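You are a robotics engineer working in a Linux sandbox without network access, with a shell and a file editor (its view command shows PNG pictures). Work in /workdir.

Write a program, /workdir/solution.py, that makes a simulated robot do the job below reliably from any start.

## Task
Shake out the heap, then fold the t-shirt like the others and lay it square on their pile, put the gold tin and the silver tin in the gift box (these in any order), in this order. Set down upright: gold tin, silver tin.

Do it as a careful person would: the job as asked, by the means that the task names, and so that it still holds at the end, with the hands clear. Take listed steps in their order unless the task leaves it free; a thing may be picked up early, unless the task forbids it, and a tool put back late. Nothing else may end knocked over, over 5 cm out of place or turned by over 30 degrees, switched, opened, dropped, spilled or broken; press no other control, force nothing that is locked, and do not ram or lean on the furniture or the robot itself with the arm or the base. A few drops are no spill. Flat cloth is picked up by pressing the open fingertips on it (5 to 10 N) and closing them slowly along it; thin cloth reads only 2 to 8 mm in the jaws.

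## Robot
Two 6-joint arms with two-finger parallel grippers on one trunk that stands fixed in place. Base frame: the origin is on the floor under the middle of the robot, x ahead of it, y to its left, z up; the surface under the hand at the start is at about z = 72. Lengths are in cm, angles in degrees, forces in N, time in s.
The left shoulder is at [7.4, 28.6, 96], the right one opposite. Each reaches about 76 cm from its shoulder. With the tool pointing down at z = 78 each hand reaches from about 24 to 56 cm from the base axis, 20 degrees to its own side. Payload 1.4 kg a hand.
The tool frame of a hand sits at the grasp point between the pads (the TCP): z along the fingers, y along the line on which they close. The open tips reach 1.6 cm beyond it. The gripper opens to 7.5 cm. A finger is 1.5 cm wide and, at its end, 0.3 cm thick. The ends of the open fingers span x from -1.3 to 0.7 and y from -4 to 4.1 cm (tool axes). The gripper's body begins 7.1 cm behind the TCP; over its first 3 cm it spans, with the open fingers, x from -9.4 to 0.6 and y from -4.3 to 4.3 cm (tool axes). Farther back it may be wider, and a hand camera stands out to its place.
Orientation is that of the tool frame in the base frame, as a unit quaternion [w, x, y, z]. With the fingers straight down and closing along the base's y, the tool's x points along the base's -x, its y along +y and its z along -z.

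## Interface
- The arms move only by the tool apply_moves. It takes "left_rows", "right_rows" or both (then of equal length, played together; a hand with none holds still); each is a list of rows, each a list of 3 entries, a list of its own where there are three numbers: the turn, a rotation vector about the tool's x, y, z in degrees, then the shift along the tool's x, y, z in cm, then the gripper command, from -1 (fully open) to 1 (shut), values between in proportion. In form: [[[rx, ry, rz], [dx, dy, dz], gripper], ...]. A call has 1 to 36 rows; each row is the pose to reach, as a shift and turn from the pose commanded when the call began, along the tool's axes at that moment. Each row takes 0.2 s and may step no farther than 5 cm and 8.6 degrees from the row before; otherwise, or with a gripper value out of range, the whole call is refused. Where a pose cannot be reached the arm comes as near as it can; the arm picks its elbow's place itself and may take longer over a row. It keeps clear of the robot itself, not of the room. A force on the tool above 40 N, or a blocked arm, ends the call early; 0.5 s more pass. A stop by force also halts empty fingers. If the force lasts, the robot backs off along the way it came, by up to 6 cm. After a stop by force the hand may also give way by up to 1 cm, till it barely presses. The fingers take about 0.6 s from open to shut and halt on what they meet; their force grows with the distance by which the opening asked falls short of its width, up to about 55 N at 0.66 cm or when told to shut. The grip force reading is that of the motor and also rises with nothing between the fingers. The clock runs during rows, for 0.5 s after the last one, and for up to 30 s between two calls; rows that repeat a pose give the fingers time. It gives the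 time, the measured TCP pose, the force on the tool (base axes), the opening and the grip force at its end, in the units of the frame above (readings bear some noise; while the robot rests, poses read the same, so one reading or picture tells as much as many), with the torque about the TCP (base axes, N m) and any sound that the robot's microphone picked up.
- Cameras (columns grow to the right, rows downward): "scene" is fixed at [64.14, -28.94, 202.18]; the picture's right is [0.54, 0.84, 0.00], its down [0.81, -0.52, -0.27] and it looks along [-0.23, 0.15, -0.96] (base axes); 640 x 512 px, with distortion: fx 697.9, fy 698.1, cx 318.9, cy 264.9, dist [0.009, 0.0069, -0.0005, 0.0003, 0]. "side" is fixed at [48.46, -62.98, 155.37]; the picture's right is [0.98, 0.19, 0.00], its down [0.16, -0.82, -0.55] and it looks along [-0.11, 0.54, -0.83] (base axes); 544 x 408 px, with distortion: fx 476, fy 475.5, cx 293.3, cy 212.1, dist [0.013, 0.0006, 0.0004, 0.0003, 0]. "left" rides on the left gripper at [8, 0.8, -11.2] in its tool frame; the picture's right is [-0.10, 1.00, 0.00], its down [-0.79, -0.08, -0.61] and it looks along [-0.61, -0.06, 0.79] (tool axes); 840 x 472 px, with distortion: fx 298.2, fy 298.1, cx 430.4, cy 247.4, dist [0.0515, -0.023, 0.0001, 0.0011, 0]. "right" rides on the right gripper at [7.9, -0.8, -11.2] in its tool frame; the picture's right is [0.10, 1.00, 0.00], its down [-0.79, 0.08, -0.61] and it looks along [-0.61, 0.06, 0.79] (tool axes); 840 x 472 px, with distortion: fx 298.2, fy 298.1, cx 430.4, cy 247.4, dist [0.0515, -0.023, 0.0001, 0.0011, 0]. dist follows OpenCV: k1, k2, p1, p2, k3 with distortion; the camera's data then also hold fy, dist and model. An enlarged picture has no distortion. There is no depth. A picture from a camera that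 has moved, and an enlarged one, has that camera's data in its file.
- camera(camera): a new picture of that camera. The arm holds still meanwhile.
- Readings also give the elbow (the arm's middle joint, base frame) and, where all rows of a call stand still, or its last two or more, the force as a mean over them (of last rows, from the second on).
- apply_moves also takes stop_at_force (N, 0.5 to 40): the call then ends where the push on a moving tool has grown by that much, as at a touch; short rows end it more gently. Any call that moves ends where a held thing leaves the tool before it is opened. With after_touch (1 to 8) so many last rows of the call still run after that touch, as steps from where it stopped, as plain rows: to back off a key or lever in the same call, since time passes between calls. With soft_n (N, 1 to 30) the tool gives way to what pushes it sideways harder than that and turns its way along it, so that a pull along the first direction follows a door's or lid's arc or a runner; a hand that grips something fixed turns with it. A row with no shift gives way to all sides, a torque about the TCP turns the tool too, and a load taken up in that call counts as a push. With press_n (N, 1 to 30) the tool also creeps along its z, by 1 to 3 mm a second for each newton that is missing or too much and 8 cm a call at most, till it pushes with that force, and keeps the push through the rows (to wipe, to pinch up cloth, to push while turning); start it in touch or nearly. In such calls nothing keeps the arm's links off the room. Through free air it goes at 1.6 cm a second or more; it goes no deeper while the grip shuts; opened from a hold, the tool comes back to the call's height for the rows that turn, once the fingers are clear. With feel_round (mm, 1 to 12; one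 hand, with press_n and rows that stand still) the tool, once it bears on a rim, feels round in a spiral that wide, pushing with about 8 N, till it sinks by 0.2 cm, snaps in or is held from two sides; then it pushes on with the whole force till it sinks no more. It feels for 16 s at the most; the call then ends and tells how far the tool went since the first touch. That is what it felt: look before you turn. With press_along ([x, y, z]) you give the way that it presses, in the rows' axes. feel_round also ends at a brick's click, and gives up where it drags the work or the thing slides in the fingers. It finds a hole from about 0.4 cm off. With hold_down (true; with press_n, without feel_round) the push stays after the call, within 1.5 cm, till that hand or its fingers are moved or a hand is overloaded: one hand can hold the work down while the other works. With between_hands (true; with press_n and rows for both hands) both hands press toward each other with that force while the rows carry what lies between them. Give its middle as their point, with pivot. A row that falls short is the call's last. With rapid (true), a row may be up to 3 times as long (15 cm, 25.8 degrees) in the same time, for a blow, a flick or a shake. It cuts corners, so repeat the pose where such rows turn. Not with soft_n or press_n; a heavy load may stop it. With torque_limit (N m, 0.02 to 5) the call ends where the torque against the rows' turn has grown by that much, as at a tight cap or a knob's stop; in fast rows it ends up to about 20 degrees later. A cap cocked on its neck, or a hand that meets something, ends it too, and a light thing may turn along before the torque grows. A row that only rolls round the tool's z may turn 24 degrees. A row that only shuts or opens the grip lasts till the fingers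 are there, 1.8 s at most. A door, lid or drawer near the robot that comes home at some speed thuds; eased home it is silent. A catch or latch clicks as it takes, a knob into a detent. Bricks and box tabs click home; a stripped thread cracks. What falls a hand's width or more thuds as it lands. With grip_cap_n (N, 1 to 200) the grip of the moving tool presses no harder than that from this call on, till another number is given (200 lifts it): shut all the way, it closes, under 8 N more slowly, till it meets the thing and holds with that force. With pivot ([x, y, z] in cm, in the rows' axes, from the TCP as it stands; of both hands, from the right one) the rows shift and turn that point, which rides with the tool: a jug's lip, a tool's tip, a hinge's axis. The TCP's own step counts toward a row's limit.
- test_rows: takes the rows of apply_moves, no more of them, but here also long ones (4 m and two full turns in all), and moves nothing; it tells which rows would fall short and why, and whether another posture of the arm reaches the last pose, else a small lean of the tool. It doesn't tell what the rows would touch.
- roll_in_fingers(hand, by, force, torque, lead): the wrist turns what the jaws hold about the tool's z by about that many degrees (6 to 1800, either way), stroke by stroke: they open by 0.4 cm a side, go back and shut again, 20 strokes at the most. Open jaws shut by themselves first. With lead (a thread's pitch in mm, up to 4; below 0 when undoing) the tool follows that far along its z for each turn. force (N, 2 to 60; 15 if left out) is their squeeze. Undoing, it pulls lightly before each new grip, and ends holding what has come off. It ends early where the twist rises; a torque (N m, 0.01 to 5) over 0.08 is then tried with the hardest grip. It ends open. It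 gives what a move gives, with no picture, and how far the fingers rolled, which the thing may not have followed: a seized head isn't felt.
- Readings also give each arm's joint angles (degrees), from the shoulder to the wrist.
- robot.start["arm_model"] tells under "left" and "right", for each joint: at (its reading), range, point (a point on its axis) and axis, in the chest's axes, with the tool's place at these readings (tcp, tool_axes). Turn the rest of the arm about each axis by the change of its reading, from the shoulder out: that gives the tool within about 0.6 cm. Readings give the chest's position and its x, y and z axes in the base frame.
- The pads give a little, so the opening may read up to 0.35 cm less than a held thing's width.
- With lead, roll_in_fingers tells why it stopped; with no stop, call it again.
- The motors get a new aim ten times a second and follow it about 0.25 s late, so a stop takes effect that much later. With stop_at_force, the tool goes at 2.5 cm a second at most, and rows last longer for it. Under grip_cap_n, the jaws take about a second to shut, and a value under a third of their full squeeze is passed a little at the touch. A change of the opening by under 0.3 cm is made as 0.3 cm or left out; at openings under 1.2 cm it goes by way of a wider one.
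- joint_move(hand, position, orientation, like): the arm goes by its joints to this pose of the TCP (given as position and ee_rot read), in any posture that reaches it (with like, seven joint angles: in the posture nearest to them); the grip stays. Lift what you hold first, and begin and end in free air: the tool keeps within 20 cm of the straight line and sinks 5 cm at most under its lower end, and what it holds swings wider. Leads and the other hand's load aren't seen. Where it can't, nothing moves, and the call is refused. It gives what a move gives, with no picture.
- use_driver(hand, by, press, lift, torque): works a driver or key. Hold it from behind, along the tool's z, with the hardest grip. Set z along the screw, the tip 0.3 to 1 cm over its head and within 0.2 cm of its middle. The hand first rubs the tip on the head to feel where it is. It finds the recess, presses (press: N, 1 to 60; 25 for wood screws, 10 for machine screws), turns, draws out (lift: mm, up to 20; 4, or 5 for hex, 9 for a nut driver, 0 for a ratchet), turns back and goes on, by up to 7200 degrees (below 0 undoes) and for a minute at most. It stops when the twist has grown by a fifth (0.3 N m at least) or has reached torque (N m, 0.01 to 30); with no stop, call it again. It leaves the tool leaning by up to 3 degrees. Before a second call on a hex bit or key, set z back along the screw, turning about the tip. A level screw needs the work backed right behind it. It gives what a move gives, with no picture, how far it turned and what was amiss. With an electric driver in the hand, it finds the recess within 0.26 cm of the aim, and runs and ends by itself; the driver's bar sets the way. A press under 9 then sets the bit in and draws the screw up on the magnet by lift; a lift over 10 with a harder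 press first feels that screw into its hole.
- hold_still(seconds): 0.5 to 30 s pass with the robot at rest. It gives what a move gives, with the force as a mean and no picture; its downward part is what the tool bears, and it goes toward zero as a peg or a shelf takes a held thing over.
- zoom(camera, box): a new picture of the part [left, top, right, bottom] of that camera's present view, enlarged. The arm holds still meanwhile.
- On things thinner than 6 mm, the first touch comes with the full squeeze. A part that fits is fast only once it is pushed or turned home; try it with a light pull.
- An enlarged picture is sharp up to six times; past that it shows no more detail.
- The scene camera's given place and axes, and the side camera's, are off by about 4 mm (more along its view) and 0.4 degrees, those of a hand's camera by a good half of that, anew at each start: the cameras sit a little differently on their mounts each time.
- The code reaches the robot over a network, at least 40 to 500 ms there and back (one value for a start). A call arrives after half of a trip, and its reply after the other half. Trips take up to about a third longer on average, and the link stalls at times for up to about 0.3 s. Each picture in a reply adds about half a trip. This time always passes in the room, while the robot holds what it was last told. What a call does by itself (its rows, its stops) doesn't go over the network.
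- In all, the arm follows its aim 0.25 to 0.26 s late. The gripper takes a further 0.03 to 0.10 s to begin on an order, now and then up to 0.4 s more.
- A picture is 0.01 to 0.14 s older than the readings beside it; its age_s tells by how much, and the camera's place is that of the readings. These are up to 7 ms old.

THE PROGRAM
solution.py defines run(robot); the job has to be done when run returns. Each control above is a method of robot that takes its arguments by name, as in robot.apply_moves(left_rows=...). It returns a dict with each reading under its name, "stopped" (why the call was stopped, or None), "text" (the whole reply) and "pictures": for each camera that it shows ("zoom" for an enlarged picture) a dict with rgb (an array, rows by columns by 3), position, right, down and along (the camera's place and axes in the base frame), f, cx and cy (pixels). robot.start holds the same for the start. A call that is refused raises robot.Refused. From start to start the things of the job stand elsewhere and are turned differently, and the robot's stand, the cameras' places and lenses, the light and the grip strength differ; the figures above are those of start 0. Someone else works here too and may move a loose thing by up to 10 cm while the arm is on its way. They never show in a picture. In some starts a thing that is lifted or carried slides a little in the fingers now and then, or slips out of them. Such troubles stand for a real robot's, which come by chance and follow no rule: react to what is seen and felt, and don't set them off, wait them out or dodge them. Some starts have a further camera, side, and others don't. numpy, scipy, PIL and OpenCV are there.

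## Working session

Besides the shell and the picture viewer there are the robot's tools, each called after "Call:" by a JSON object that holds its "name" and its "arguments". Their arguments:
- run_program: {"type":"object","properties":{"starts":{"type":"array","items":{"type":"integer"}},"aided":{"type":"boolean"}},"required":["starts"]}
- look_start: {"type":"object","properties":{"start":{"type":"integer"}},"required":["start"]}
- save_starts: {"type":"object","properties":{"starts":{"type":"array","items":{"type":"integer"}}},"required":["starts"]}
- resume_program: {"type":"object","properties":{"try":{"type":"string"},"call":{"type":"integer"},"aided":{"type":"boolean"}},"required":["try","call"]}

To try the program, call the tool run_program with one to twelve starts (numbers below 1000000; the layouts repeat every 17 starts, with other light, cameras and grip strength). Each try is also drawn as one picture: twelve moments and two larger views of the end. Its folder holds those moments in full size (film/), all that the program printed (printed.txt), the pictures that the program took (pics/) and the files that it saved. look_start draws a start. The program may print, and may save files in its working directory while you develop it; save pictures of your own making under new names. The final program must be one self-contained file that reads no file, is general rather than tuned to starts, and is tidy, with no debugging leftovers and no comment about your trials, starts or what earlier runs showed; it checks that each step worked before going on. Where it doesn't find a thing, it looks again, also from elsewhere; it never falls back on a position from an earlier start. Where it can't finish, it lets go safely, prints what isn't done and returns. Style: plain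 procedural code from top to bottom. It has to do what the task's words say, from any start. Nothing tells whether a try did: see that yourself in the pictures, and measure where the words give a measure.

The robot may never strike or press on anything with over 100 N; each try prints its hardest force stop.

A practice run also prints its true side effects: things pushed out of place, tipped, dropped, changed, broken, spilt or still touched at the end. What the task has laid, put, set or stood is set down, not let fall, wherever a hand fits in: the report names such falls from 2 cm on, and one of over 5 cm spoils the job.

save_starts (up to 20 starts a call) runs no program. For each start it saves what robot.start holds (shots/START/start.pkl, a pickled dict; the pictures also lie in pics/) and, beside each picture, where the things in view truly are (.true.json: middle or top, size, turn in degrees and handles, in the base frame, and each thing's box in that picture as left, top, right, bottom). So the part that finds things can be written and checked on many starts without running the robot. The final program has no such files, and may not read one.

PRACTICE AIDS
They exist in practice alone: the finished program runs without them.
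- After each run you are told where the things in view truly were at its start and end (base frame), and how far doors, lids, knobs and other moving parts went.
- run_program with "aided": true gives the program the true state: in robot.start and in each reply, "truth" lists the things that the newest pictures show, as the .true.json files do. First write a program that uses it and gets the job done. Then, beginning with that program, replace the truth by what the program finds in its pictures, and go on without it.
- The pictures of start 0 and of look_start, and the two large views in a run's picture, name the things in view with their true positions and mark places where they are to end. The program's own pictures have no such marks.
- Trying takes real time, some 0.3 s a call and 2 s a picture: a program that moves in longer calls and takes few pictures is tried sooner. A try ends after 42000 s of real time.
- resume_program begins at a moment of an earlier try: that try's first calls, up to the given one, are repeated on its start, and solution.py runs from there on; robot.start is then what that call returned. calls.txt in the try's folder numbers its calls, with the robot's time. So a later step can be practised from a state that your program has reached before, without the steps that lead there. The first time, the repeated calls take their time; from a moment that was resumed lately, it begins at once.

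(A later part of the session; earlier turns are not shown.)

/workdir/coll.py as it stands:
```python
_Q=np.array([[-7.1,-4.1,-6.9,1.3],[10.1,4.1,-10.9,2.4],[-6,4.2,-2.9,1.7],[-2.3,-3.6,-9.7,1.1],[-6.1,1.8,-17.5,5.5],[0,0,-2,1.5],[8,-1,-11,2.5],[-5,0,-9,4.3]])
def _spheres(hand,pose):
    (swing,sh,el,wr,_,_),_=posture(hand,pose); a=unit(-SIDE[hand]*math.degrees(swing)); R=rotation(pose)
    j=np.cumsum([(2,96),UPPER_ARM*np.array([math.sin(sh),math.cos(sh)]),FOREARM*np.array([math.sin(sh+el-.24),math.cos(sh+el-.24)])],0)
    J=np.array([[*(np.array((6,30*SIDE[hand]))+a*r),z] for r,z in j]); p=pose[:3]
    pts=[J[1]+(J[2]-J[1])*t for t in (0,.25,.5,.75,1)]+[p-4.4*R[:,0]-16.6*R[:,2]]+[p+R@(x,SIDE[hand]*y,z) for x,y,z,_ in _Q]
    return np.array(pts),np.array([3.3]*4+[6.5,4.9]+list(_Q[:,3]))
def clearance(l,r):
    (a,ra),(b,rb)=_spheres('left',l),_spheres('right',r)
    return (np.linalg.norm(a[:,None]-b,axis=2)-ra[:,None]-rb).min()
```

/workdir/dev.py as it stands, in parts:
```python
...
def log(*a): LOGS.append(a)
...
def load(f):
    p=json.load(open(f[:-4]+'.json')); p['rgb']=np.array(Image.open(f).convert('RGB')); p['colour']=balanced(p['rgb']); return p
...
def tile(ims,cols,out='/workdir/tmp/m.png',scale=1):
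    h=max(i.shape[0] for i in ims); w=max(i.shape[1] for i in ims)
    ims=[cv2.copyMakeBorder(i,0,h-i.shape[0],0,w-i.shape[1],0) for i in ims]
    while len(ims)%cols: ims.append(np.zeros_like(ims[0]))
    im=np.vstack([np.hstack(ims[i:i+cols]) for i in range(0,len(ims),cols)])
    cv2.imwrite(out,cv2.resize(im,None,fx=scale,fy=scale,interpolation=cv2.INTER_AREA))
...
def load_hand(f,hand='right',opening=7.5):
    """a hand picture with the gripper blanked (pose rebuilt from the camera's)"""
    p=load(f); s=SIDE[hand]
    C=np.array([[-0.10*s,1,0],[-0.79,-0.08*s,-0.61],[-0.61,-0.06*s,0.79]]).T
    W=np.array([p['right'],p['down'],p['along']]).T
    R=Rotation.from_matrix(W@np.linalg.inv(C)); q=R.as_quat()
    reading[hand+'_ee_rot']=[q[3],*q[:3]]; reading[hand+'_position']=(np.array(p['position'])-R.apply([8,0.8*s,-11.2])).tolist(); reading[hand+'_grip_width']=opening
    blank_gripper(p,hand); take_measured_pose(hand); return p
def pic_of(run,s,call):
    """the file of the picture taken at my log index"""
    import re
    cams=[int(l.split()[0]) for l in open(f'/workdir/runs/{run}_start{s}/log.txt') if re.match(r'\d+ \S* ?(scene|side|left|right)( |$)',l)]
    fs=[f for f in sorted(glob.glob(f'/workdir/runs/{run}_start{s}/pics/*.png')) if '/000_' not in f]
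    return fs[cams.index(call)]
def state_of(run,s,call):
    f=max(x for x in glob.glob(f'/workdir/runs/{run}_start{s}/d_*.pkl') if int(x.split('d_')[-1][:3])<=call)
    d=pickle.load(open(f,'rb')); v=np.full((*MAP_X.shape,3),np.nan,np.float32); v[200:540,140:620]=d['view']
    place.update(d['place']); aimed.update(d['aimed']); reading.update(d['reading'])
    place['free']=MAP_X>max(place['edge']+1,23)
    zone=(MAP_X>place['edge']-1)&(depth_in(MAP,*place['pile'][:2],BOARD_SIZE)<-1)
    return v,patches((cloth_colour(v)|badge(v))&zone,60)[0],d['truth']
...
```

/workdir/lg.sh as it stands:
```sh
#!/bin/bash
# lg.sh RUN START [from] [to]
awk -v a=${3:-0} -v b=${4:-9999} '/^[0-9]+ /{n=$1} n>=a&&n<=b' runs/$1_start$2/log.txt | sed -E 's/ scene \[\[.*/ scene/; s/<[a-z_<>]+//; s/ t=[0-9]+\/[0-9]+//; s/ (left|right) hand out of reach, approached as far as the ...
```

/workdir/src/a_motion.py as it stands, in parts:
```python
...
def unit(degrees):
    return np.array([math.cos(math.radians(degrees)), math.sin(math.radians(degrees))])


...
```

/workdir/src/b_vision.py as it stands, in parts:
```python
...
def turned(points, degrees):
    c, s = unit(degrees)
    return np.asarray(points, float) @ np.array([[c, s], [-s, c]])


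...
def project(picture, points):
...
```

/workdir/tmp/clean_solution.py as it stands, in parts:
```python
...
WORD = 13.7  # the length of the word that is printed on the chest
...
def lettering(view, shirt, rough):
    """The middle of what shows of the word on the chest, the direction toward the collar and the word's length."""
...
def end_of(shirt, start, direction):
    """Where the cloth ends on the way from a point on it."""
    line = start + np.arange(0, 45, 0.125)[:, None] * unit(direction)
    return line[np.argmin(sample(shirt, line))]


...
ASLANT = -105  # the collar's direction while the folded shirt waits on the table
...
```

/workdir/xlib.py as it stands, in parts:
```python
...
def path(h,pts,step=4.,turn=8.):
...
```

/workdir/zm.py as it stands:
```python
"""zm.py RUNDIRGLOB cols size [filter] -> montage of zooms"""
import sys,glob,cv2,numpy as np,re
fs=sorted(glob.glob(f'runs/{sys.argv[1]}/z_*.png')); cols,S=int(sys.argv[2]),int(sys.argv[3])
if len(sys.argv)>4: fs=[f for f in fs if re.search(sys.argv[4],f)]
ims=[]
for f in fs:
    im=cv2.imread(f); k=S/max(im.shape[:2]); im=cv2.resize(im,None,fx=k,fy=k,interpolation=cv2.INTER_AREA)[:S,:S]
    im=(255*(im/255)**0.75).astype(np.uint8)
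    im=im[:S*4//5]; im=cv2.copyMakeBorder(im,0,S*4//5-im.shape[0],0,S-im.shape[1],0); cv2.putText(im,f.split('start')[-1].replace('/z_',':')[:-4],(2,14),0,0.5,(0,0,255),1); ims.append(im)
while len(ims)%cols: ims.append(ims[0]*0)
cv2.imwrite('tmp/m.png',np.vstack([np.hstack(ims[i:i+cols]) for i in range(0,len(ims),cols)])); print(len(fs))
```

View /workdir/tmp/m.png

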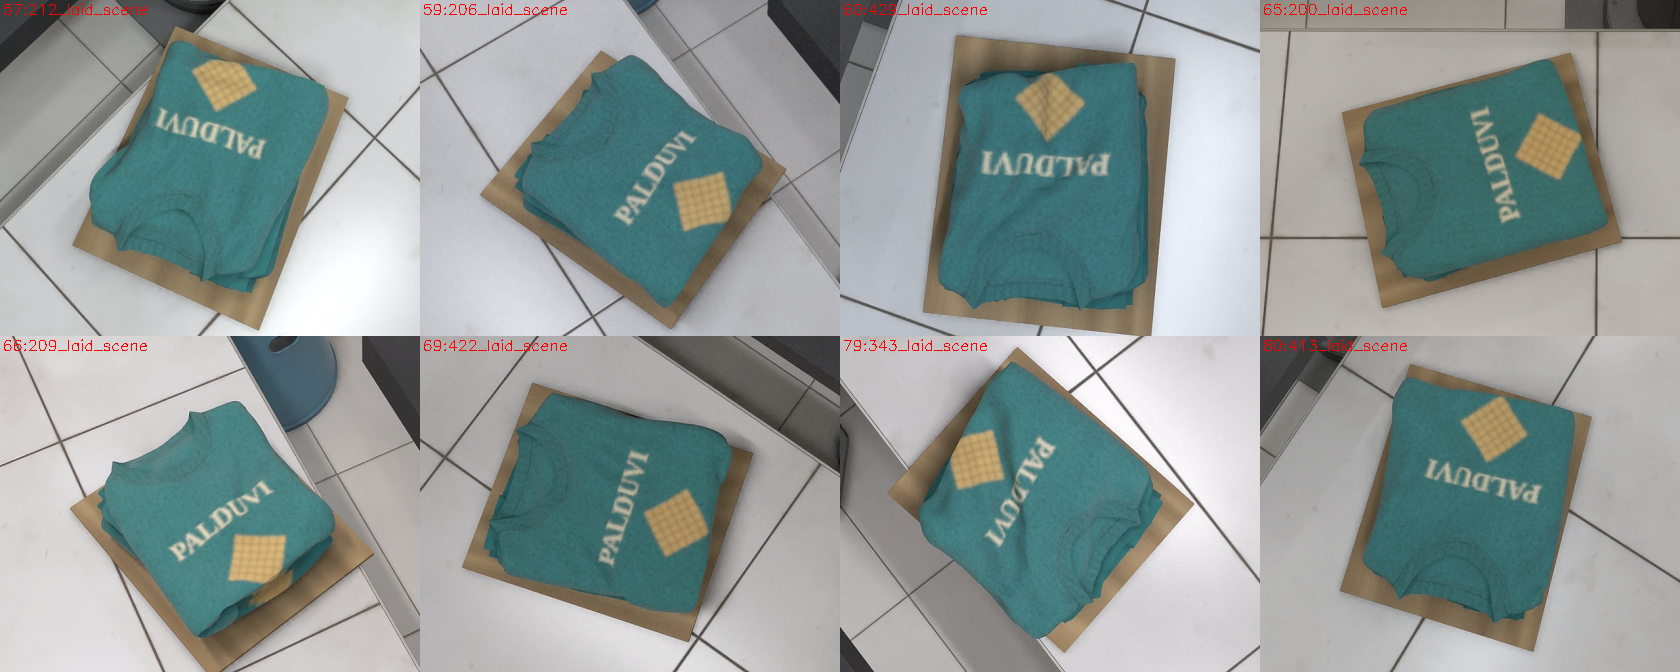

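```bash
cd /workdir && python3 zm.py '058_start*' 5 340 '(57/z_10|59/z_1[12]|60/z_18|60/z_34|61/z_11|61/z_36|65/z_1[23]|66/z_1[12]|69/z_15|69/z_32|72/z_|79/z_22|80/z_1|80/z_33).*packet'; grep -h PACKET runs/058_start*/log.txt | cut -c1-150 | awk '!s[$2$3]++' | head -0; for s in 57 59 60 61 65 66 69 72 79 80; do awk -v s=$s '/^[0-9]+ /{n=$1; f=$2} /^PACKET/&&!(n-p<100&&p){p=n; print s,n,$0}' runs/058_start$s/log.txt | tr -d '[],'; done; cat dv.py
```

```text
16
57 107 PACKET 43.8 0.8 -103.73 print -105.99 along -9.34 15.38 near -11.7 far 12.07 fill 84.91 crease 0.0
59 118 PACKET 45.6 -2.3 -103.68 print -102.82 along -10.49 14.87 near -11.14 far 9.25 fill 91.49 crease 0.0
60 182 PACKET 45.7 1.4 -107.73 print -108.87 along -11.61 12.47 near -13.82 far 7.34 fill 85.64 crease 1.19
60 345 PACKET 45.7 2.3 -108.19 print -108.55 along -9.23 14.99 near -10.87 far 7.64 fill 90.11 crease 0.0
61 111 PACKET 45.5 1.1 -106.3 print -110.3 along -11.52 16.68 near -12.34 far 6.46 fill 85.71 crease 0.0
61 367 PACKET 43.5 -0.3 -106.13 print -107.42 along -11.47 15.16 near -11.8 far 8.3 fill 89.55 crease 0.0
65 129 PACKET 45.0 3.3 -109.38 print -108.45 along -10.57 14.86 near -10.67 far 10.33 fill 88.67 crease 0.0
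66 118 PACKET 45.3 0.2 -115.89 print -114.33 along -10.13 14.88 near -11.54 far 7.91 fill 92.27 crease 0.0
69 152 PACKET 46.9 0.1 -87.28 print -84.51 along -12.27 15.11 near -13.97 far 10.03 fill 79.06 crease 0.0
69 325 PACKET 46.6 -0.6 -102.88 print -104.41 along -10.77 15.34 near -12.09 far 6.76 fill 87.47 crease 0.0
72 133 PACKET 49.3 -2.1 -102.84 print -102.25 along -9.25 15.84 near -13.98 far 5.54 fill 82.5 crease 0.0
72 253 PACKET 48.0 -2.3 -94.87 print -95.47 along -9.81 14.75 near -14.19 far 4.74 fill 78.93 crease 0.0
79 225 PACKET 48.3 0.0 -100.33 print -96.33 along -9.18 15.48 near -13.04 far 7.71 fill 84.86 crease 0.44
80 125 PACKET 46.4 5.3 -105.66 print -107.77 along -10.03 15.55 near -11.89 far 8.67 fill 88.89 crease 0.0
80 336 PACKET 44.2 4.7 -112.69 print -113.07 along -10.7 15.02 near -11.76 far 8.23 fill 89.07 crease 0.25
"""dv.py RUN cols scale start:call ... [box] -> montage of dumps"""
import sys,glob,cv2,numpy as np
run,cols,sc=sys.argv[1],int(sys.argv[2]),float(sys.argv[3]); box=(22,72,-48,22); ims=[]
for a in sys.argv[4:]:
    if a.startswith('box'): box=eval(a[3:]); continue
    s,cs=a.split(':')
    for c in cs.split(','):
        fs=sorted(glob.glob(f'runs/{run}_start{s}/v_*_shirt.png')+glob.glob(f'runs/{run}_start{s}/v_*_laid.png'))
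        num=lambda f:int(f.split('v_')[1][:3])
        if '-' in c: lo,hi=map(int,c.split('-')); fs=[f for f in fs if lo<=num(f)<=hi]
        else: fs=[min(fs,key=lambda f:abs(num(f)-int(c)))]
        for f in fs:
            im=cv2.imread(f)[(95-box[1])*4:(95-box[0])*4,(45-box[3])*4:(45-box[2])*4]
            im=cv2.resize(im,None,fx=sc,fy=sc,interpolation=cv2.INTER_AREA if sc<1 else cv2.INTER_CUBIC)
            cv2.putText(im,f'{s}:{num(f)}',(2,12),0,0.45,(0,0,255),1); ims.append(im)
while len(ims)%cols: ims.append(ims[0]*0)
cv2.imwrite('tmp/m.png',np.vstack([np.hstack(ims[i:i+cols]) for i in range(0,len(ims),cols)]))
```

View /workdir/tmp/m.png

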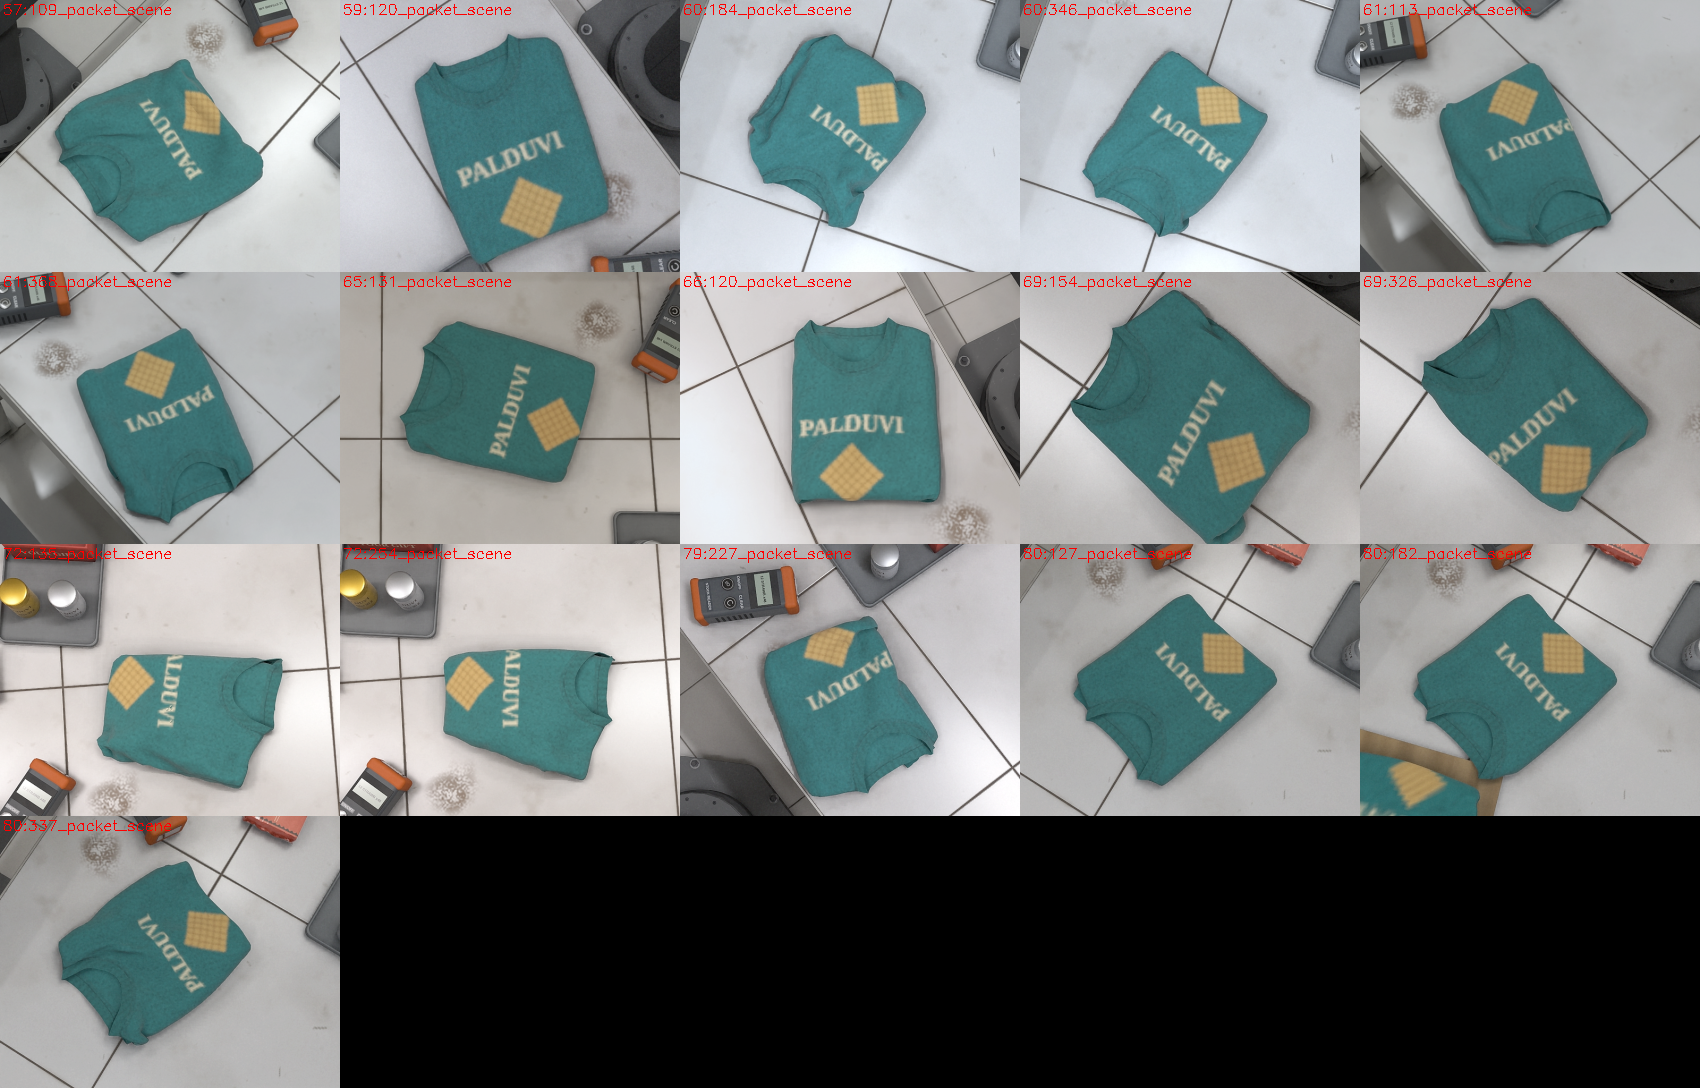

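```bash
cd /workdir && cat > tmp/pk.py <<'E'
exec(open('/workdir/dev.py').read())
import re
def zoom(*a): pass
run=sys.argv[1]; ims=[]
for d in sorted(glob.glob(f'runs/{run}_start*')):
    s=int(d.split('start')[1]); L=open(d+'/log.txt').read().split('\n'); n=0; mis=[]; fresh=False
    for l in L:
        m=re.match(r'(\d+) (\S+)',l)
        if m:
            n=int(m[1])
            if 'pinch<take_side_line' in l and l.endswith(tuple('0123456789')) and 'w0.' in l: mis.append(l.split()[-1]+'/t'+l.split()[4].split(',')[4])
        if l.startswith('side line'): mis=[]; fresh=True; n0=n
        if l.startswith('misfit') and fresh: mis.append('%s@%d'%(l.split('] ')[1]+']',n))
        if l.startswith('PACKET') and fresh:
            fresh=False; v,sh,t=state_of(run,s,n)
            chest,up,length=lettering(v,sh,ASLANT); chest=chest+(WORD-length)/2*unit(up+90)
            e=lambda a,side:(end_of(sh,chest+a*unit(up)-3*unit(up+90),up+side)-chest)@unit(up+90)
            neck=turned(np.array(t['neck'][:2])-chest,-up)
            print(s,n0,n,'near',np.round([e(a,-90) for a in(-7,-3,2,8)],1),'far',np.round([e(a,90) for a in(-7,8)],1),'neck %.1f'%neck[1],*mis)
E
python3 tmp/pk.py 058; python3 tmp/pk.py 054
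```

```text
57 88 107 near [ -3.   -9.9 -10.6 -11.5] far [-3.  10.8] neck -1.0 [2.2, -0.5]@90 w0.72/t28 [0.2, -0.0]@95 w0.73/t25
59 98 118 near [-10.1 -10.5 -10.9 -11.2] far [9.  8.9] neck -0.9 [0.5, -1.8]@100 w0.73/t30 [0.5, 1.5]@105 w0.73/t25
60 163 182 near [-14.1 -13.9 -13.5 -11.9] far [6.6 7.3] neck -1.4 [1.0, 1.0]@165 w0.81/t16 [0.5, 4.5]@170 w0.72/t25
60 326 345 near [ -3.  -11.  -10.6 -10.4] far [-3.   7.1] neck -1.0 [0.5, 1.0]@328 w0.83/t14 [1.0, 4.5]@333 w0.77/t25
61 92 111 near [ -3.  -12.  -12.2 -11.9] far [-3.   6.1] neck 1.4 [1.8, -0.2]@94 w0.68/t14 [0.8, 2.8]@99 w0.71/t25
61 348 367 near [ -3.  -11.4 -11.4 -11. ] far [-3.   7.5] neck -1.5 [2.2, -0.0]@350 w0.68/t22 [1.0, 3.5]@355 w0.71/t25
65 110 129 near [-10.6 -10.6 -10.6 -10.1] far [3.6 9.8] neck 1.0 [2.0, 0.8]@112 w0.77/t14 [1.5, 1.8]@117 w0.66/t25
66 98 118 near [-11.4 -11.5 -11.4 -11.4] far [7.8 7.9] neck -1.0 [-0.5, -0.2]@100 w0.55/t22 [-0.5, 0.5]@105 w0.76/t25
69 132 152 near [-10.8 -11.9 -13.1 -14.5] far [10.3  6.8] neck -1.4 [1.8, -2.0]@134 w0.43/t32 [-0.2, 1.2]@139 w0.55/t25
69 305 325 near [ -3.8 -12.2 -12.  -11.7] far [5. 7.] neck -0.5 [2.0, -0.8]@307 w0.39/t28 [0.2, 0.5]@312 w0.70/t25
72 114 133 near [-12.3 -12.6 -13.4 -13.8] far [2.2 4.8] neck 0.2 [3.5, -1.2]@116 w0.24/t28 [-0.5, -0.0]@121 w0.68/t25
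72 234 253 near [ -8.9 -10.2 -12.  -13.8] far [4.  4.7] neck 0.2 [3.8, -1.8]@236 w0.14/t34 [-0.2, 0.8]@241 w0.75/t25
79 206 225 near [-10.5 -11.6 -12.6 -13.6] far [3.1 6.9] neck -0.6 [2.5, -2.0]@208 w0.61/t32 [1.2, 0.2]@213 w0.70/t25
80 106 125 near [ -3.9 -11.  -11.  -11.2] far [3.6 8.9] neck 0.5 [1.0, -0.8]@108 w0.74/t18 [0.8, 0.8]@113 w0.89/t25
80 317 336 near [ -3.  -11.7 -11.9 -10.9] far [-3.   8.3] neck -0.5 [1.0, -0.5]@319 w0.70/t14 [0.5, -2.0]@324 w0.67/t25
51 110 129 near [ -3.  -11.1 -11.  -10.4] far [-3.   6.4] neck 2.0 [0.8, -0.5]@112 w0.73/t14 [0.8, 0.8]@117 w0.76/t22
52 242 261 near [ -3.  -11.3 -12.3 -14.1] far [-3.  11.1] neck -1.6 [1.0, -1.5]@244 w0.71/t24 [0.2, 2.0]@249 w0.87/t22
52 347 366 near [ -3.  -10.9 -11.  -11.6] far [-3.   8.4] neck -0.7 [1.0, -1.2]@349 w0.78/t14 [-0.2, -0.0]@354 w0.74/t22
53 151 170 near [-10.  -10.3 -11.4 -11.8] far [10.5  9. ] neck -0.2 [1.5, -1.0]@153 w0.77/t24 [1.2, 1.2]@158 w0.79/t22
56 211 230 near [ -3.  -10.5 -10.5 -10.4] far [-3.   9.4] neck -0.5 [-0.0, -0.8]@213 w0.75/t20 [-0.0, 2.0]@218 w0.71/t22
58 163 182 near [ -3.1 -16.1 -14.  -12. ] far [4.  6.4] neck 1.3 [1.2, 1.8]@165 w0.78/t24 [0.8, 4.0]@170 w0.68/t22
58 367 386 near [-10.6 -11.5 -11.6 -11.5] far [-1.9  7.6] neck 0.5 [1.0, 1.5]@369 w0.71/t24 [1.2, 4.2]@374 w0.75/t22
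```

```bash
cd /workdir && W=200 ./lg.sh 058 72 114 133; W=200 ./lg.sh 058 72 234 253 | grep -v "^2[34][0-9] \(let_go\|park\)"
```

```text
114 see_shirt scene
HALF [56.6, -8.9] 23.42 31.78 [22.12, 24.5, 22.38]
word [2.5, 13.7] 208.26 203.42
side line [52.4, 1.3] [48.2, -12.7]
115 pinch l 49.7,0.1,78.8,23,22,0 e0.8,0.4,0.1 2° F0,-0,-0 w7.48
116 measure_misfit left
misfit left [50.3, 0.3] [3.5, -1.2] 49.99
117 pinch l 53.2,-1.1,77.0,23,28,0 e-0.0,0.5,-0.5 1° F-1,2,0 w6.97
118 pinch l 53.2,-1.1,76.3,23,28,0 e0.1,-0.3,-0.8 1° F0,-1,0 w0.24
119 carry l 53.6,-0.4,75.2,-65,32,55 e-0.2,0.2,0.7 2° F-3,1,1 w0.24
120 pinch r 34.6,-6.4,78.8,23,25,0 e0.3,-0.3,-0.4 1° F-0,0,1 w7.48
121 measure_misfit right
misfit right [35.2, -6.2] [-0.5, -0.0] 25.09
122 pinch r 34.1,-6.4,77.0,23,25,0 e-0.2,-0.2,0.0 1° F0,0,2 w6.97
123 pinch r 34.1,-6.4,76.3,23,25,0 e-0.4,-0.7,-1.2 2° F1,1,-1 w0.68
124 carry l 48.5,5.5,100.7,-35,32,95 e0.0,-0.9,-0.8 2° F2,-2,0 w0.24 | r 40.1,-10.6,100.7,54,27,6 e0.2,0.9,0.5 2° F0,0,0 w0.65
125 carry l 45.4,6.7,105.7,-35,32,110 e-0.1,-0.3,-0.1 2° F1,-1,-1 w0.24 | r 41.0,-11.1,105.7,44,27,31 e0.2,0.0,-0.5 2° F1,-1,-0 w0.65
126 carry l 62.3,2.2,94.5,-35,40,110 e-0.7,0.7,0.7 3° F-3,-0,0 w0.24 | r 58.1,-15.8,94.7,50,31,25 e-0.6,-0.1,0.6 2° F-2,0,-2 w0.65
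127 carry l 41.0,7.7,77.3,-35,19,110 e0.9,0.5,-0.6 2° F1,0,-1 w0.24 | r 36.9,-10.1,77.2,84,27,-9 e0.7,-0.6,-0.1 2° F2,1,-0 w0.65
128 carry l 41.0,7.7,76.0,-35,19,110 e0.2,-0.0,0.2 2° F0,-1,0 w0.24 | r 36.9,-10.1,75.9,84,27,-9 e0.2,0.2,0.7 1° F-0,-0,1 w0.65
129 leave_folded l 41.2,7.7,76.2,-35,19,110 e0.0,-0.0,0.0 2° F2,-0,0 w0.24 | r 37.1,-9.9,76.6,84,27,-9 e0.0,0.0,0.0 1° F-0,-0,0 w0.65
130 leave_folded l 36.2,9.0,76.8,-35,19,110 e1.5,-0.9,1.3 4° F2,-1,3 w5.00 | r 32.0,-8.6,77.1,84,27,-9 e-0.4,-0.4,-0.9 2° F1,0,-0 w5.07
131 leave_folded l 39.7,7.6,84.0,-35,19,110 e-2.3,0.8,-1.9 2° F0,-0,-1 w5.03 | r 33.5,-9.5,82.3,84,27,-9 e-0.5,0.5,-0.3 2° F-0,0,1 w5.07
132 park l 26.0,42.0,100.0,31,6,0 e-0.1,-1.0,1.8 2° F-1,-0,-0 w5.03 | r 22.0,-54.0,100.0,-56,8,0 e0.8,0.5,1.8 1° F-1,2,-2 w5.07
133 see_shirt scene
word [2.4, 9.6] -102.25 -105
PACKET [49.3, -2.1] -102.84 print -102.25 along -9.25 15.84 near -13.98 far 5.54 fill 82.5 crease 0.0
234 see_shirt scene
HALF [56.2, -6.2] 21.74 32.0 [22.0, 24.62, 21.5]
word [2.4, 13.5] 207.24 201.74
side line [53.7, 1.4] [48.6, -12.6]
235 pinch l 50.9,0.3,78.7,22,26,0 e0.8,-0.4,2.3 2° F-1,1,1 w7.51
236 measure_misfit left
misfit left [51.6, 0.6] [3.8, -1.8] 32.83
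237 pinch l 54.7,-1.4,76.9,22,34,0 e-0.1,0.0,-0.5 2° F-1,-0,0 w6.90
238 pinch l 54.7,-1.4,76.2,22,34,0 e0.4,-0.5,-0.6 3° F2,-2,2 w0.14
239 carry l 55.5,-0.7,75.1,-65,38,55 e-0.3,0.3,0.8 2° F-3,1,0 w0.10
240 pinch r 35.7,-5.8,78.8,22,25,0 e0.6,-0.8,-0.9 3° F1,0,1 w7.51
241 measure_misfit right
misfit right [36.3, -5.5] [-0.2, 0.8] 13.78
242 pinch r 35.5,-5.0,77.0,22,25,0 e-0.3,-0.5,-0.6 3° F0,-1,1 w7.00
243 pinch r 35.5,-5.0,76.3,22,25,0 e-0.3,-0.5,-1.1 4° F1,0,-1 w0.75
244 carry l 48.5,5.5,100.7,-35,32,95 e-0.4,0.0,-1.5 2° F1,-1,1 w0.10 | r 40.1,-10.6,100.7,54,27,6 e0.0,1.7,0.4 4° F-2,-1,-2 w0.75
245 carry l 45.4,6.7,105.7,-35,32,110 e-0.3,0.2,-0.7 1° F0,0,-1 w0.10 | r 41.0,-11.1,105.7,44,27,31 e0.2,0.4,0.2 3° F-1,-1,-1 w0.75
246 carry l 62.3,2.2,94.5,-35,40,110 e-0.3,-0.1,1.8 1° F-3,2,-1 w0.10 | r 58.1,-15.8,94.7,50,31,25 e-0.4,-0.8,0.6 3° F-4,-0,-2 w0.75
247 carry l 41.0,7.7,77.3,-35,19,110 e0.7,0.2,-1.1 1° F2,-1,-1 w0.10 | r 36.9,-10.1,77.2,84,27,-9 e0.9,-0.8,-0.8 3° F0,1,-1 w0.75
248 carry l 41.0,7.7,76.0,-35,19,110 e-0.0,-0.0,-0.1 1° F2,-1,-1 w0.10 | r 36.9,-10.1,75.9,84,27,-9 e-0.1,-0.2,0.0 3° F1,-1,0 w0.75
249 leave_folded l 41.0,7.7,75.9,-35,19,110 e-0.1,0.0,-0.0 1° F1,-0,-1 w0.10 | r 36.8,-10.2,76.0,84,27,-9 e-0.0,-0.0,-0.0 3° F2,0,-0 w0.75
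250 leave_folded l 35.9,9.1,76.4,-35,19,110 e1.7,-0.8,1.0 4° F2,-1,1 w5.03 | r 31.8,-8.9,76.4,84,27,-9 e0.0,0.2,0.2 3° F2,1,-2 w4.96
251 leave_folded l 39.5,7.8,83.4,-35,19,110 e-2.1,0.7,-1.3 0° F1,0,-0 w5.07 | r 33.7,-9.3,82.6,84,27,-9 e-0.5,0.5,-0.3 4° F-1,0,-1 w4.96
252 park l 26.0,42.0,100.0,31,6,0 e0.1,-0.2,0.1 1° F0,0,0 w5.07 | r 22.0,-54.0,100.0,-56,8,0 e-0.3,1.4,2.5 3° F-1,0,-1 w4.96
253 see_shirt scene
word [2.5, 10.0] -95.47 -105
PACKET [48.0, -2.3] -94.87 print -95.47 along -9.81 14.75 near -14.19 far 4.74 fill 78.93 crease 0.0
```

```bash
cd /workdir && python3 dv.py 058 5 1.3 'box(24,68,-44,20)' 60:151,163,326 61:80,92 69:132,305 72:114,234,341 79:206 54:148,152,159,269,273,280 57:88 59:98 65:110
```

```text
(no output)
```

View /workdir/tmp/m.png

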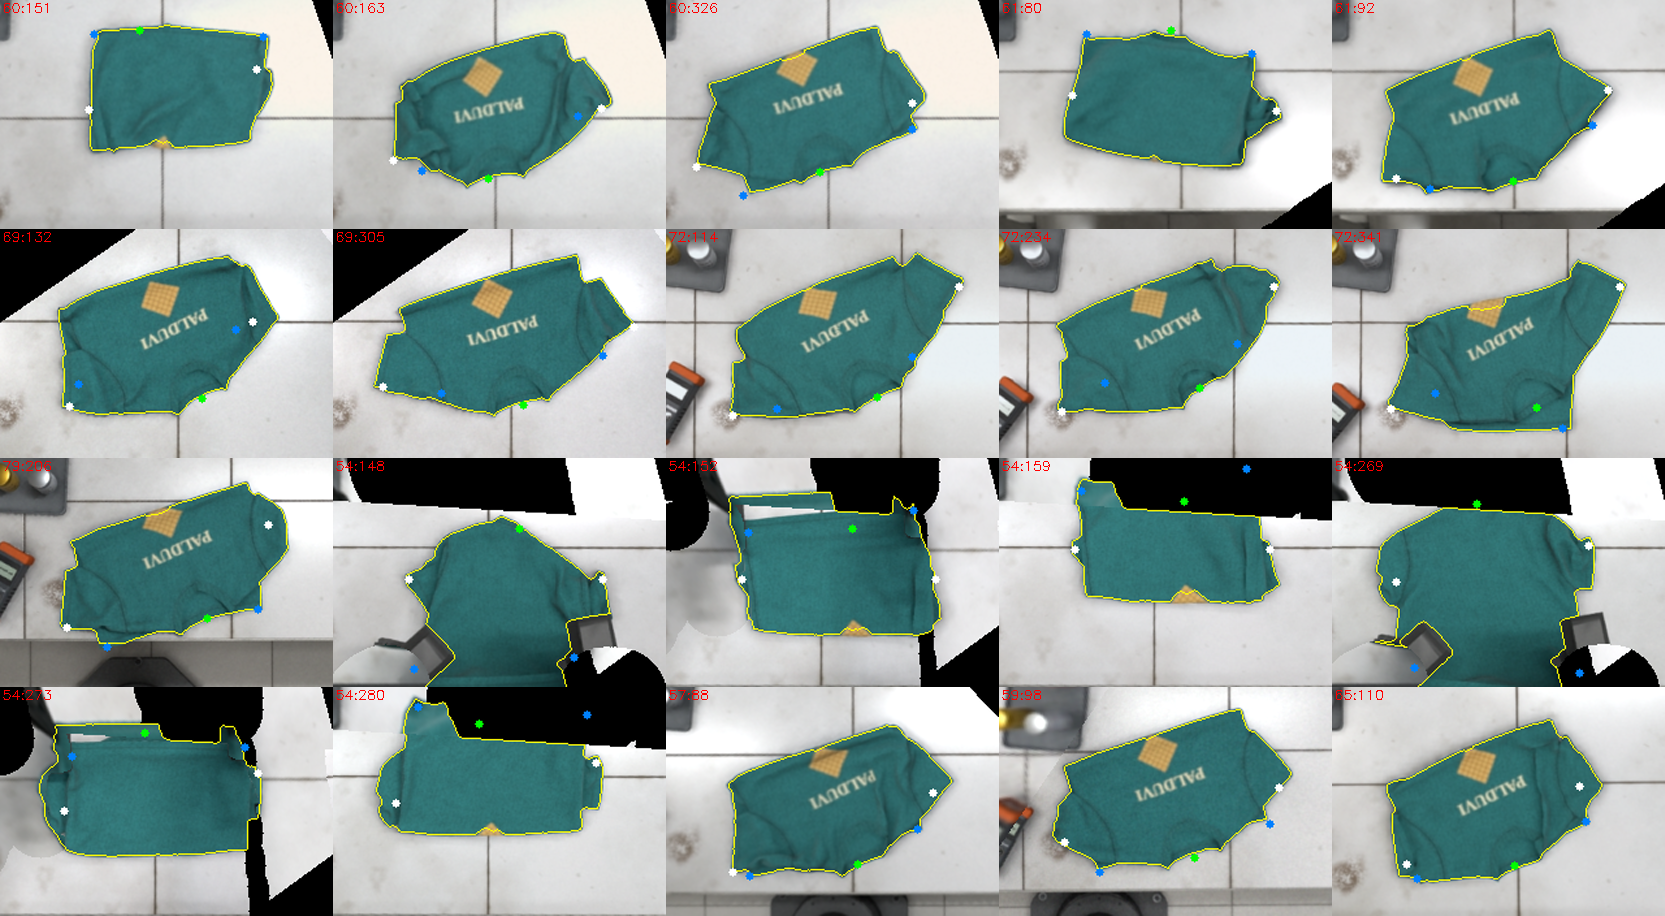

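```bash
cd /workdir && cat > tmp/cov.py <<'E'
exec(open('/workdir/dev.py').read())
fs={int(f.split('/')[-3].split('start')[-1]):f for f in glob.glob('/workdir/shots/*/pics/000_scene.json')+glob.glob('/workdir/runs/*/pics/000_scene.json')}
for n,f in sorted(fs.items()):
    p=json.load(open(f)); W,H=Image.open(f[:-5]+'.png').size
    def cov(P):
        u=project(p,np.c_[P,np.full(len(P),72.5)]); return (u[:,0]>0)&(u[:,0]<W)&(u[:,1]>0)&(u[:,1]<H)
    xs=np.arange(40,100.); ys=np.arange(-12,-100,-1.); yl=np.arange(-12,60.)
    far=[xs[np.argmin(np.append(cov(np.c_[xs,np.full(len(xs),y)])[:-1],0))] for y in(-35,-12,10)]
    rt=[ys[np.argmin(np.append(cov(np.c_[np.full(len(ys),x),ys])[:-1],0))] for x in (32,55)]
    lf=yl[np.argmin(np.append(cov(np.c_[np.full(len(yl),45),yl])[:-1],0))]
    sf=f.replace('scene','side'); sp=np.round(json.load(open(sf))['position']) if os.path.exists(sf) else None
    if min(far)<66 or max(rt)>-48 or lf<18 or sp is None: print(n,'far',np.int32(far),'right',np.int32(rt),'left',lf,'side',sp)
print(len(fs))
S=np.array([json.load(open(f.replace('scene','side')))['position'] for f in fs.values()]); print(S.min(0),S.max(0),np.sort(S[:,1]).round())
E
python3 tmp/cov.py; python3 - <<'E'
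exec(open('/workdir/dev.py').read())
tile([cv2.imread(pic_of('058',54,c)) for c in (158,159,152)],3)
E
```

```text
3 far [78 80 59] right [-93 -64] left 24.0 side [ 71.  67. 167.]
4 far [59 61 62] right [-67 -66] left 28.0 side [117. -37. 168.]
5 far [64 72 80] right [-61 -60] left 59.0 side [ 82. -46. 145.]
6 far [69 99 95] right [-63 -46] left 59.0 side [101.  -3. 138.]
7 far [62 71 79] right [-51 -51] left 59.0 side [110.  76. 166.]
9 far [70 76 53] right [-93 -58] left 18.0 side [ 73. -51. 144.]
12 far [66 90 86] right [-49 -46] left 43.0 side [ 84. -25. 147.]
19 far [53 70 87] right [-62 -32] left 59.0 side [ 32.  50. 141.]
26 far [62 91 87] right [-48 -38] left 59.0 side [-26. -55. 183.]
28 far [67 63 60] right [-71 -63] left 25.0 side [ 60. -76. 147.]
30 far [65 77 88] right [-77 -55] left 48.0 side [ 44.  33. 151.]
31 far [76 68 61] right [-58 -49] left 43.0 side [121.   3. 162.]
33 far [54 49 45] right [-63 -12] left 9.0 side [ 10. -93. 137.]
35 far [61 88 87] right [-60 -40] left 59.0 side [ 40.  40. 152.]
37 far [76 78 57] right [-95 -63] left 22.0 side [ 96. -60. 171.]
41 far [80 68 58] right [-69 -55] left 35.0 side [ 48.  46. 134.]
42 far [84 74 65] right [-96 -82] left 37.0 side [ 82. -80. 182.]
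52 far [68 99 95] right [-53 -42] left 59.0 side [ 59.  37. 147.]
54 far [57 58 60] right [-62 -60] left 35.0 side [-18. -43. 146.]
55 far [65 59 54] right [-68 -58] left 30.0 side [ 12. -84. 137.]
59 far [88 84 52] right [-92 -99] left 15.0 side [  69. -123.  206.]
60 far [84 99 99] right [-53 -45] left 59.0 side [ 98.  30. 137.]
64 far [68 64 60] right [-70 -62] left 30.0 side [ 28. -86. 138.]
66 far [79 86 60] right [-89 -99] left 18.0 side [ 61. -67. 148.]
69 far [77 72 57] right [-70 -52] left 28.0 side [ 87.  43. 147.]
80 far [69 98 88] right [-59 -44] left 59.0 side [ 56.  35. 144.]
61
[ -26.38 -122.85  129.16] [128.13  84.   206.43] [-123.  -93.  -88.  -86.  -84.  -83.  -83.  -80.  -76.  -76.  -72.  -72.
  -67.  -63.  -60.  -55.  -51.  -46.  -43.  -42.  -41.  -37.  -33.  -30.
  -25.  -19.  -10.   -9.   -3.   -3.    3.    3.   13.   14.   16.   17.
   30.   30.   32.   33.   35.   35.   36.   37.   39.   40.   42.   43.
   43.   44.   46.   49.   50.   54.   56.   57.   58.   64.   67.   76.
   84.]
```

View /workdir/tmp/m.png

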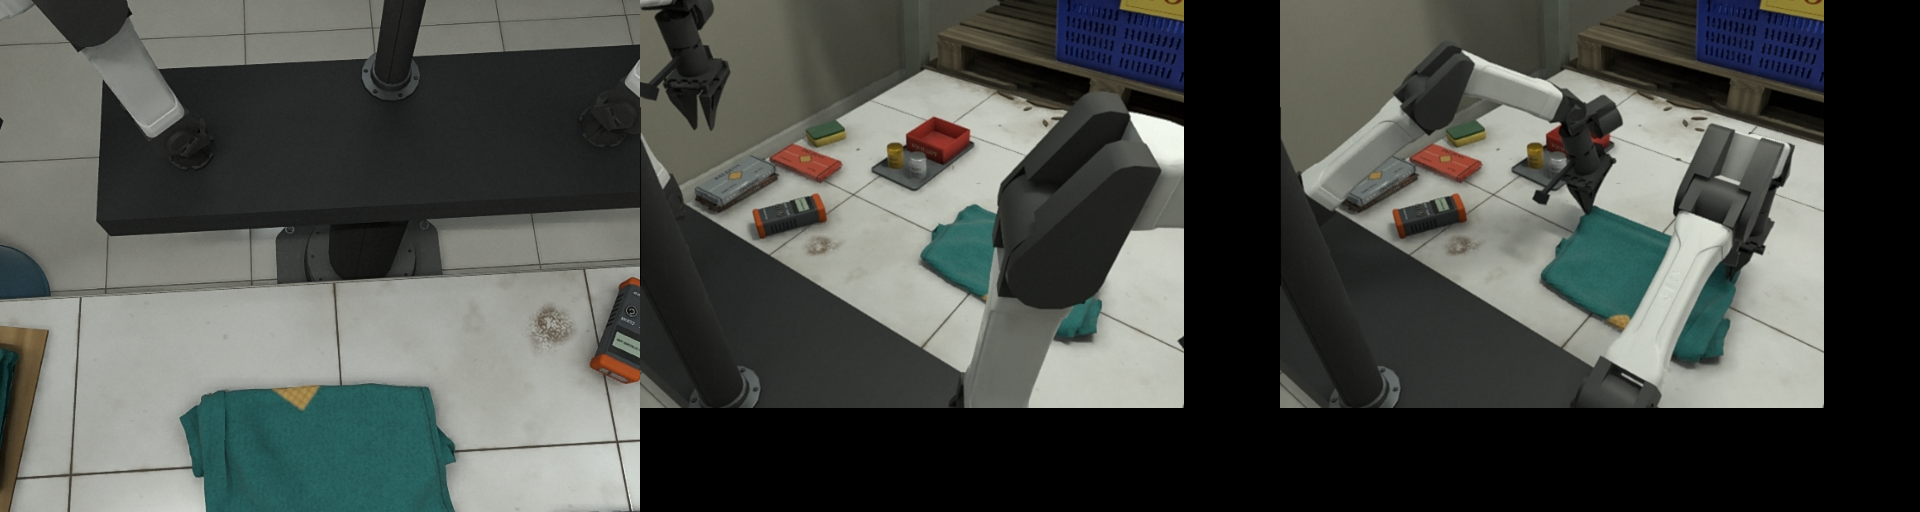

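```bash
cd /workdir && grep -B1 -h "TEXT" runs/058_start*/log.txt | grep -v '^--' | awk '/TEXT/{t=$0; sub(/ *TEXT */,"",t); gsub(/[0-9.]+/,"#",t); print f, substr(t,1,110); next}{f=$2}' | sort | uniq -c | sort -rn | head -24; W=210 ./lg.sh 058 64 55 65; W=210 ./lg.sh 058 54 316 325 | tail -7
```

```text
      7 slide_tray<clear_table left hand out of reach, approached as far as the arm can: row # (row #: the arm would meet the robot's body; s
      5 turn_over<fold_on_table right hand out of reach, approached as far as the arm can: row # (row #: joint # at its end (# is at the shoul
      3 carry<pull_taut left hand out of reach, approached as far as the arm can: row # (row #: the arm can't take that pose from this
      1 shake<draw_out right hand out of reach, approached as far as the arm can: row # (row #: the arm can't take that pose from thi
55 see_shirt side
LAID 49.76 ['H0:8', 'S2:1']
hem? 34.17 False False
hem? 24.77 True False
hem? 48.1 False False
56 lower l 35.0,7.9,76.0,-37,0,25 e-0.9,1.4,-0.3 3° F-2,-0,0 w0.33 | r 35.0,-37.9,76.0,-15,0,27 e-0.5,-0.5,-0.1 1° F-2,0,1 w0.23
57 reaches test_rows
take left S3:6
58 let_go l 34.1,9.3,76.0,-37,0,25 e0.1,0.1,-0.3 3° F0,0,0 w3.04
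59 let_go l 34.3,9.4,85.7,-37,0,25 e0.1,-0.2,-0.7 4° F0,1,0 w3.04
60 pinch l 46.0,-0.9,78.9,-38,12,0 e0.5,0.2,1.3 3° F0,0,1 w7.49
61 measure_misfit left
misfit left [46.3, -1.1] [0.8, 0.8] 5.16
62 pinch l 46.8,-0.2,77.1,-38,12,0 e-0.3,-0.0,-0.3 3° F-0,0,1 w3.04
63 pinch l 46.8,-0.2,76.4,-38,12,0 e-0.2,0.4,-1.7 4° F2,-1,-0 w0.17
64 carry l 48.0,4.2,123.0,-32,66,20 e0.4,-3.4,0.1 5° F-0,0,-1 w0.17 | r 48.0,-34.2,123.0,-6,58,18 e0.5,-0.7,-0.3 0° F-1,1,-2 w0.23
    TEXT  (row 11: the arm can't take that pose from this posture; short by 1.1 cm and 1.0 degrees)
TROUBLE a move was cut short
65 lower l 35.0,0.9,76.0,-45,0,33 e-0.4,0.2,0.2 1° F-1,2,1 w0.17 | r 35.0,-30.9,76.0,-2,0,14 e0.4,0.1,0.2 1° F-0,-0,1 w0.23
misfit left [48.8, -1.9] [-0.5, -1.5] 14.44
322 pinch l 47.9,-3.1,77.0,-37,18,0 e-0.2,0.3,-0.4 3° F1,-1,0 w3.00
323 pinch l 47.9,-3.1,76.3,-37,18,0 e-0.4,0.3,-1.2 4° F2,-3,-0 w0.26
324 carry l 48.0,7.0,123.0,-29,64,17 e0.5,-3.7,-0.5 6° F-0,-0,-1 w0.26 | r 48.0,-28.0,123.0,3,58,9 e-0.6,0.2,-0.5 1° F-1,0,-3 w0.36
    TEXT  (row 12: the arm can't take that pose from this posture; short by 1.7 cm and 2.0 degrees)
TROUBLE a move was cut short
325 lower l 31.2,3.5,76.0,-46,0,34 e0.2,-0.3,0.4 1° F0,-1,1 w0.26 | r 31.2,-24.5,76.0,12,0,-0 e1.0,-0.1,0.6 1° F1,-0,1 w0.36
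```

```bash
cd /workdir && python3 dv.py 058 6 1.0 'box(24,74,-52,18)' 64:55,95,111,128,144,162,202,219,234,281,298,313 79:51,68,85,102,143,160 61:147,163,198,216 54:55,76
```

```text
(no output)
```

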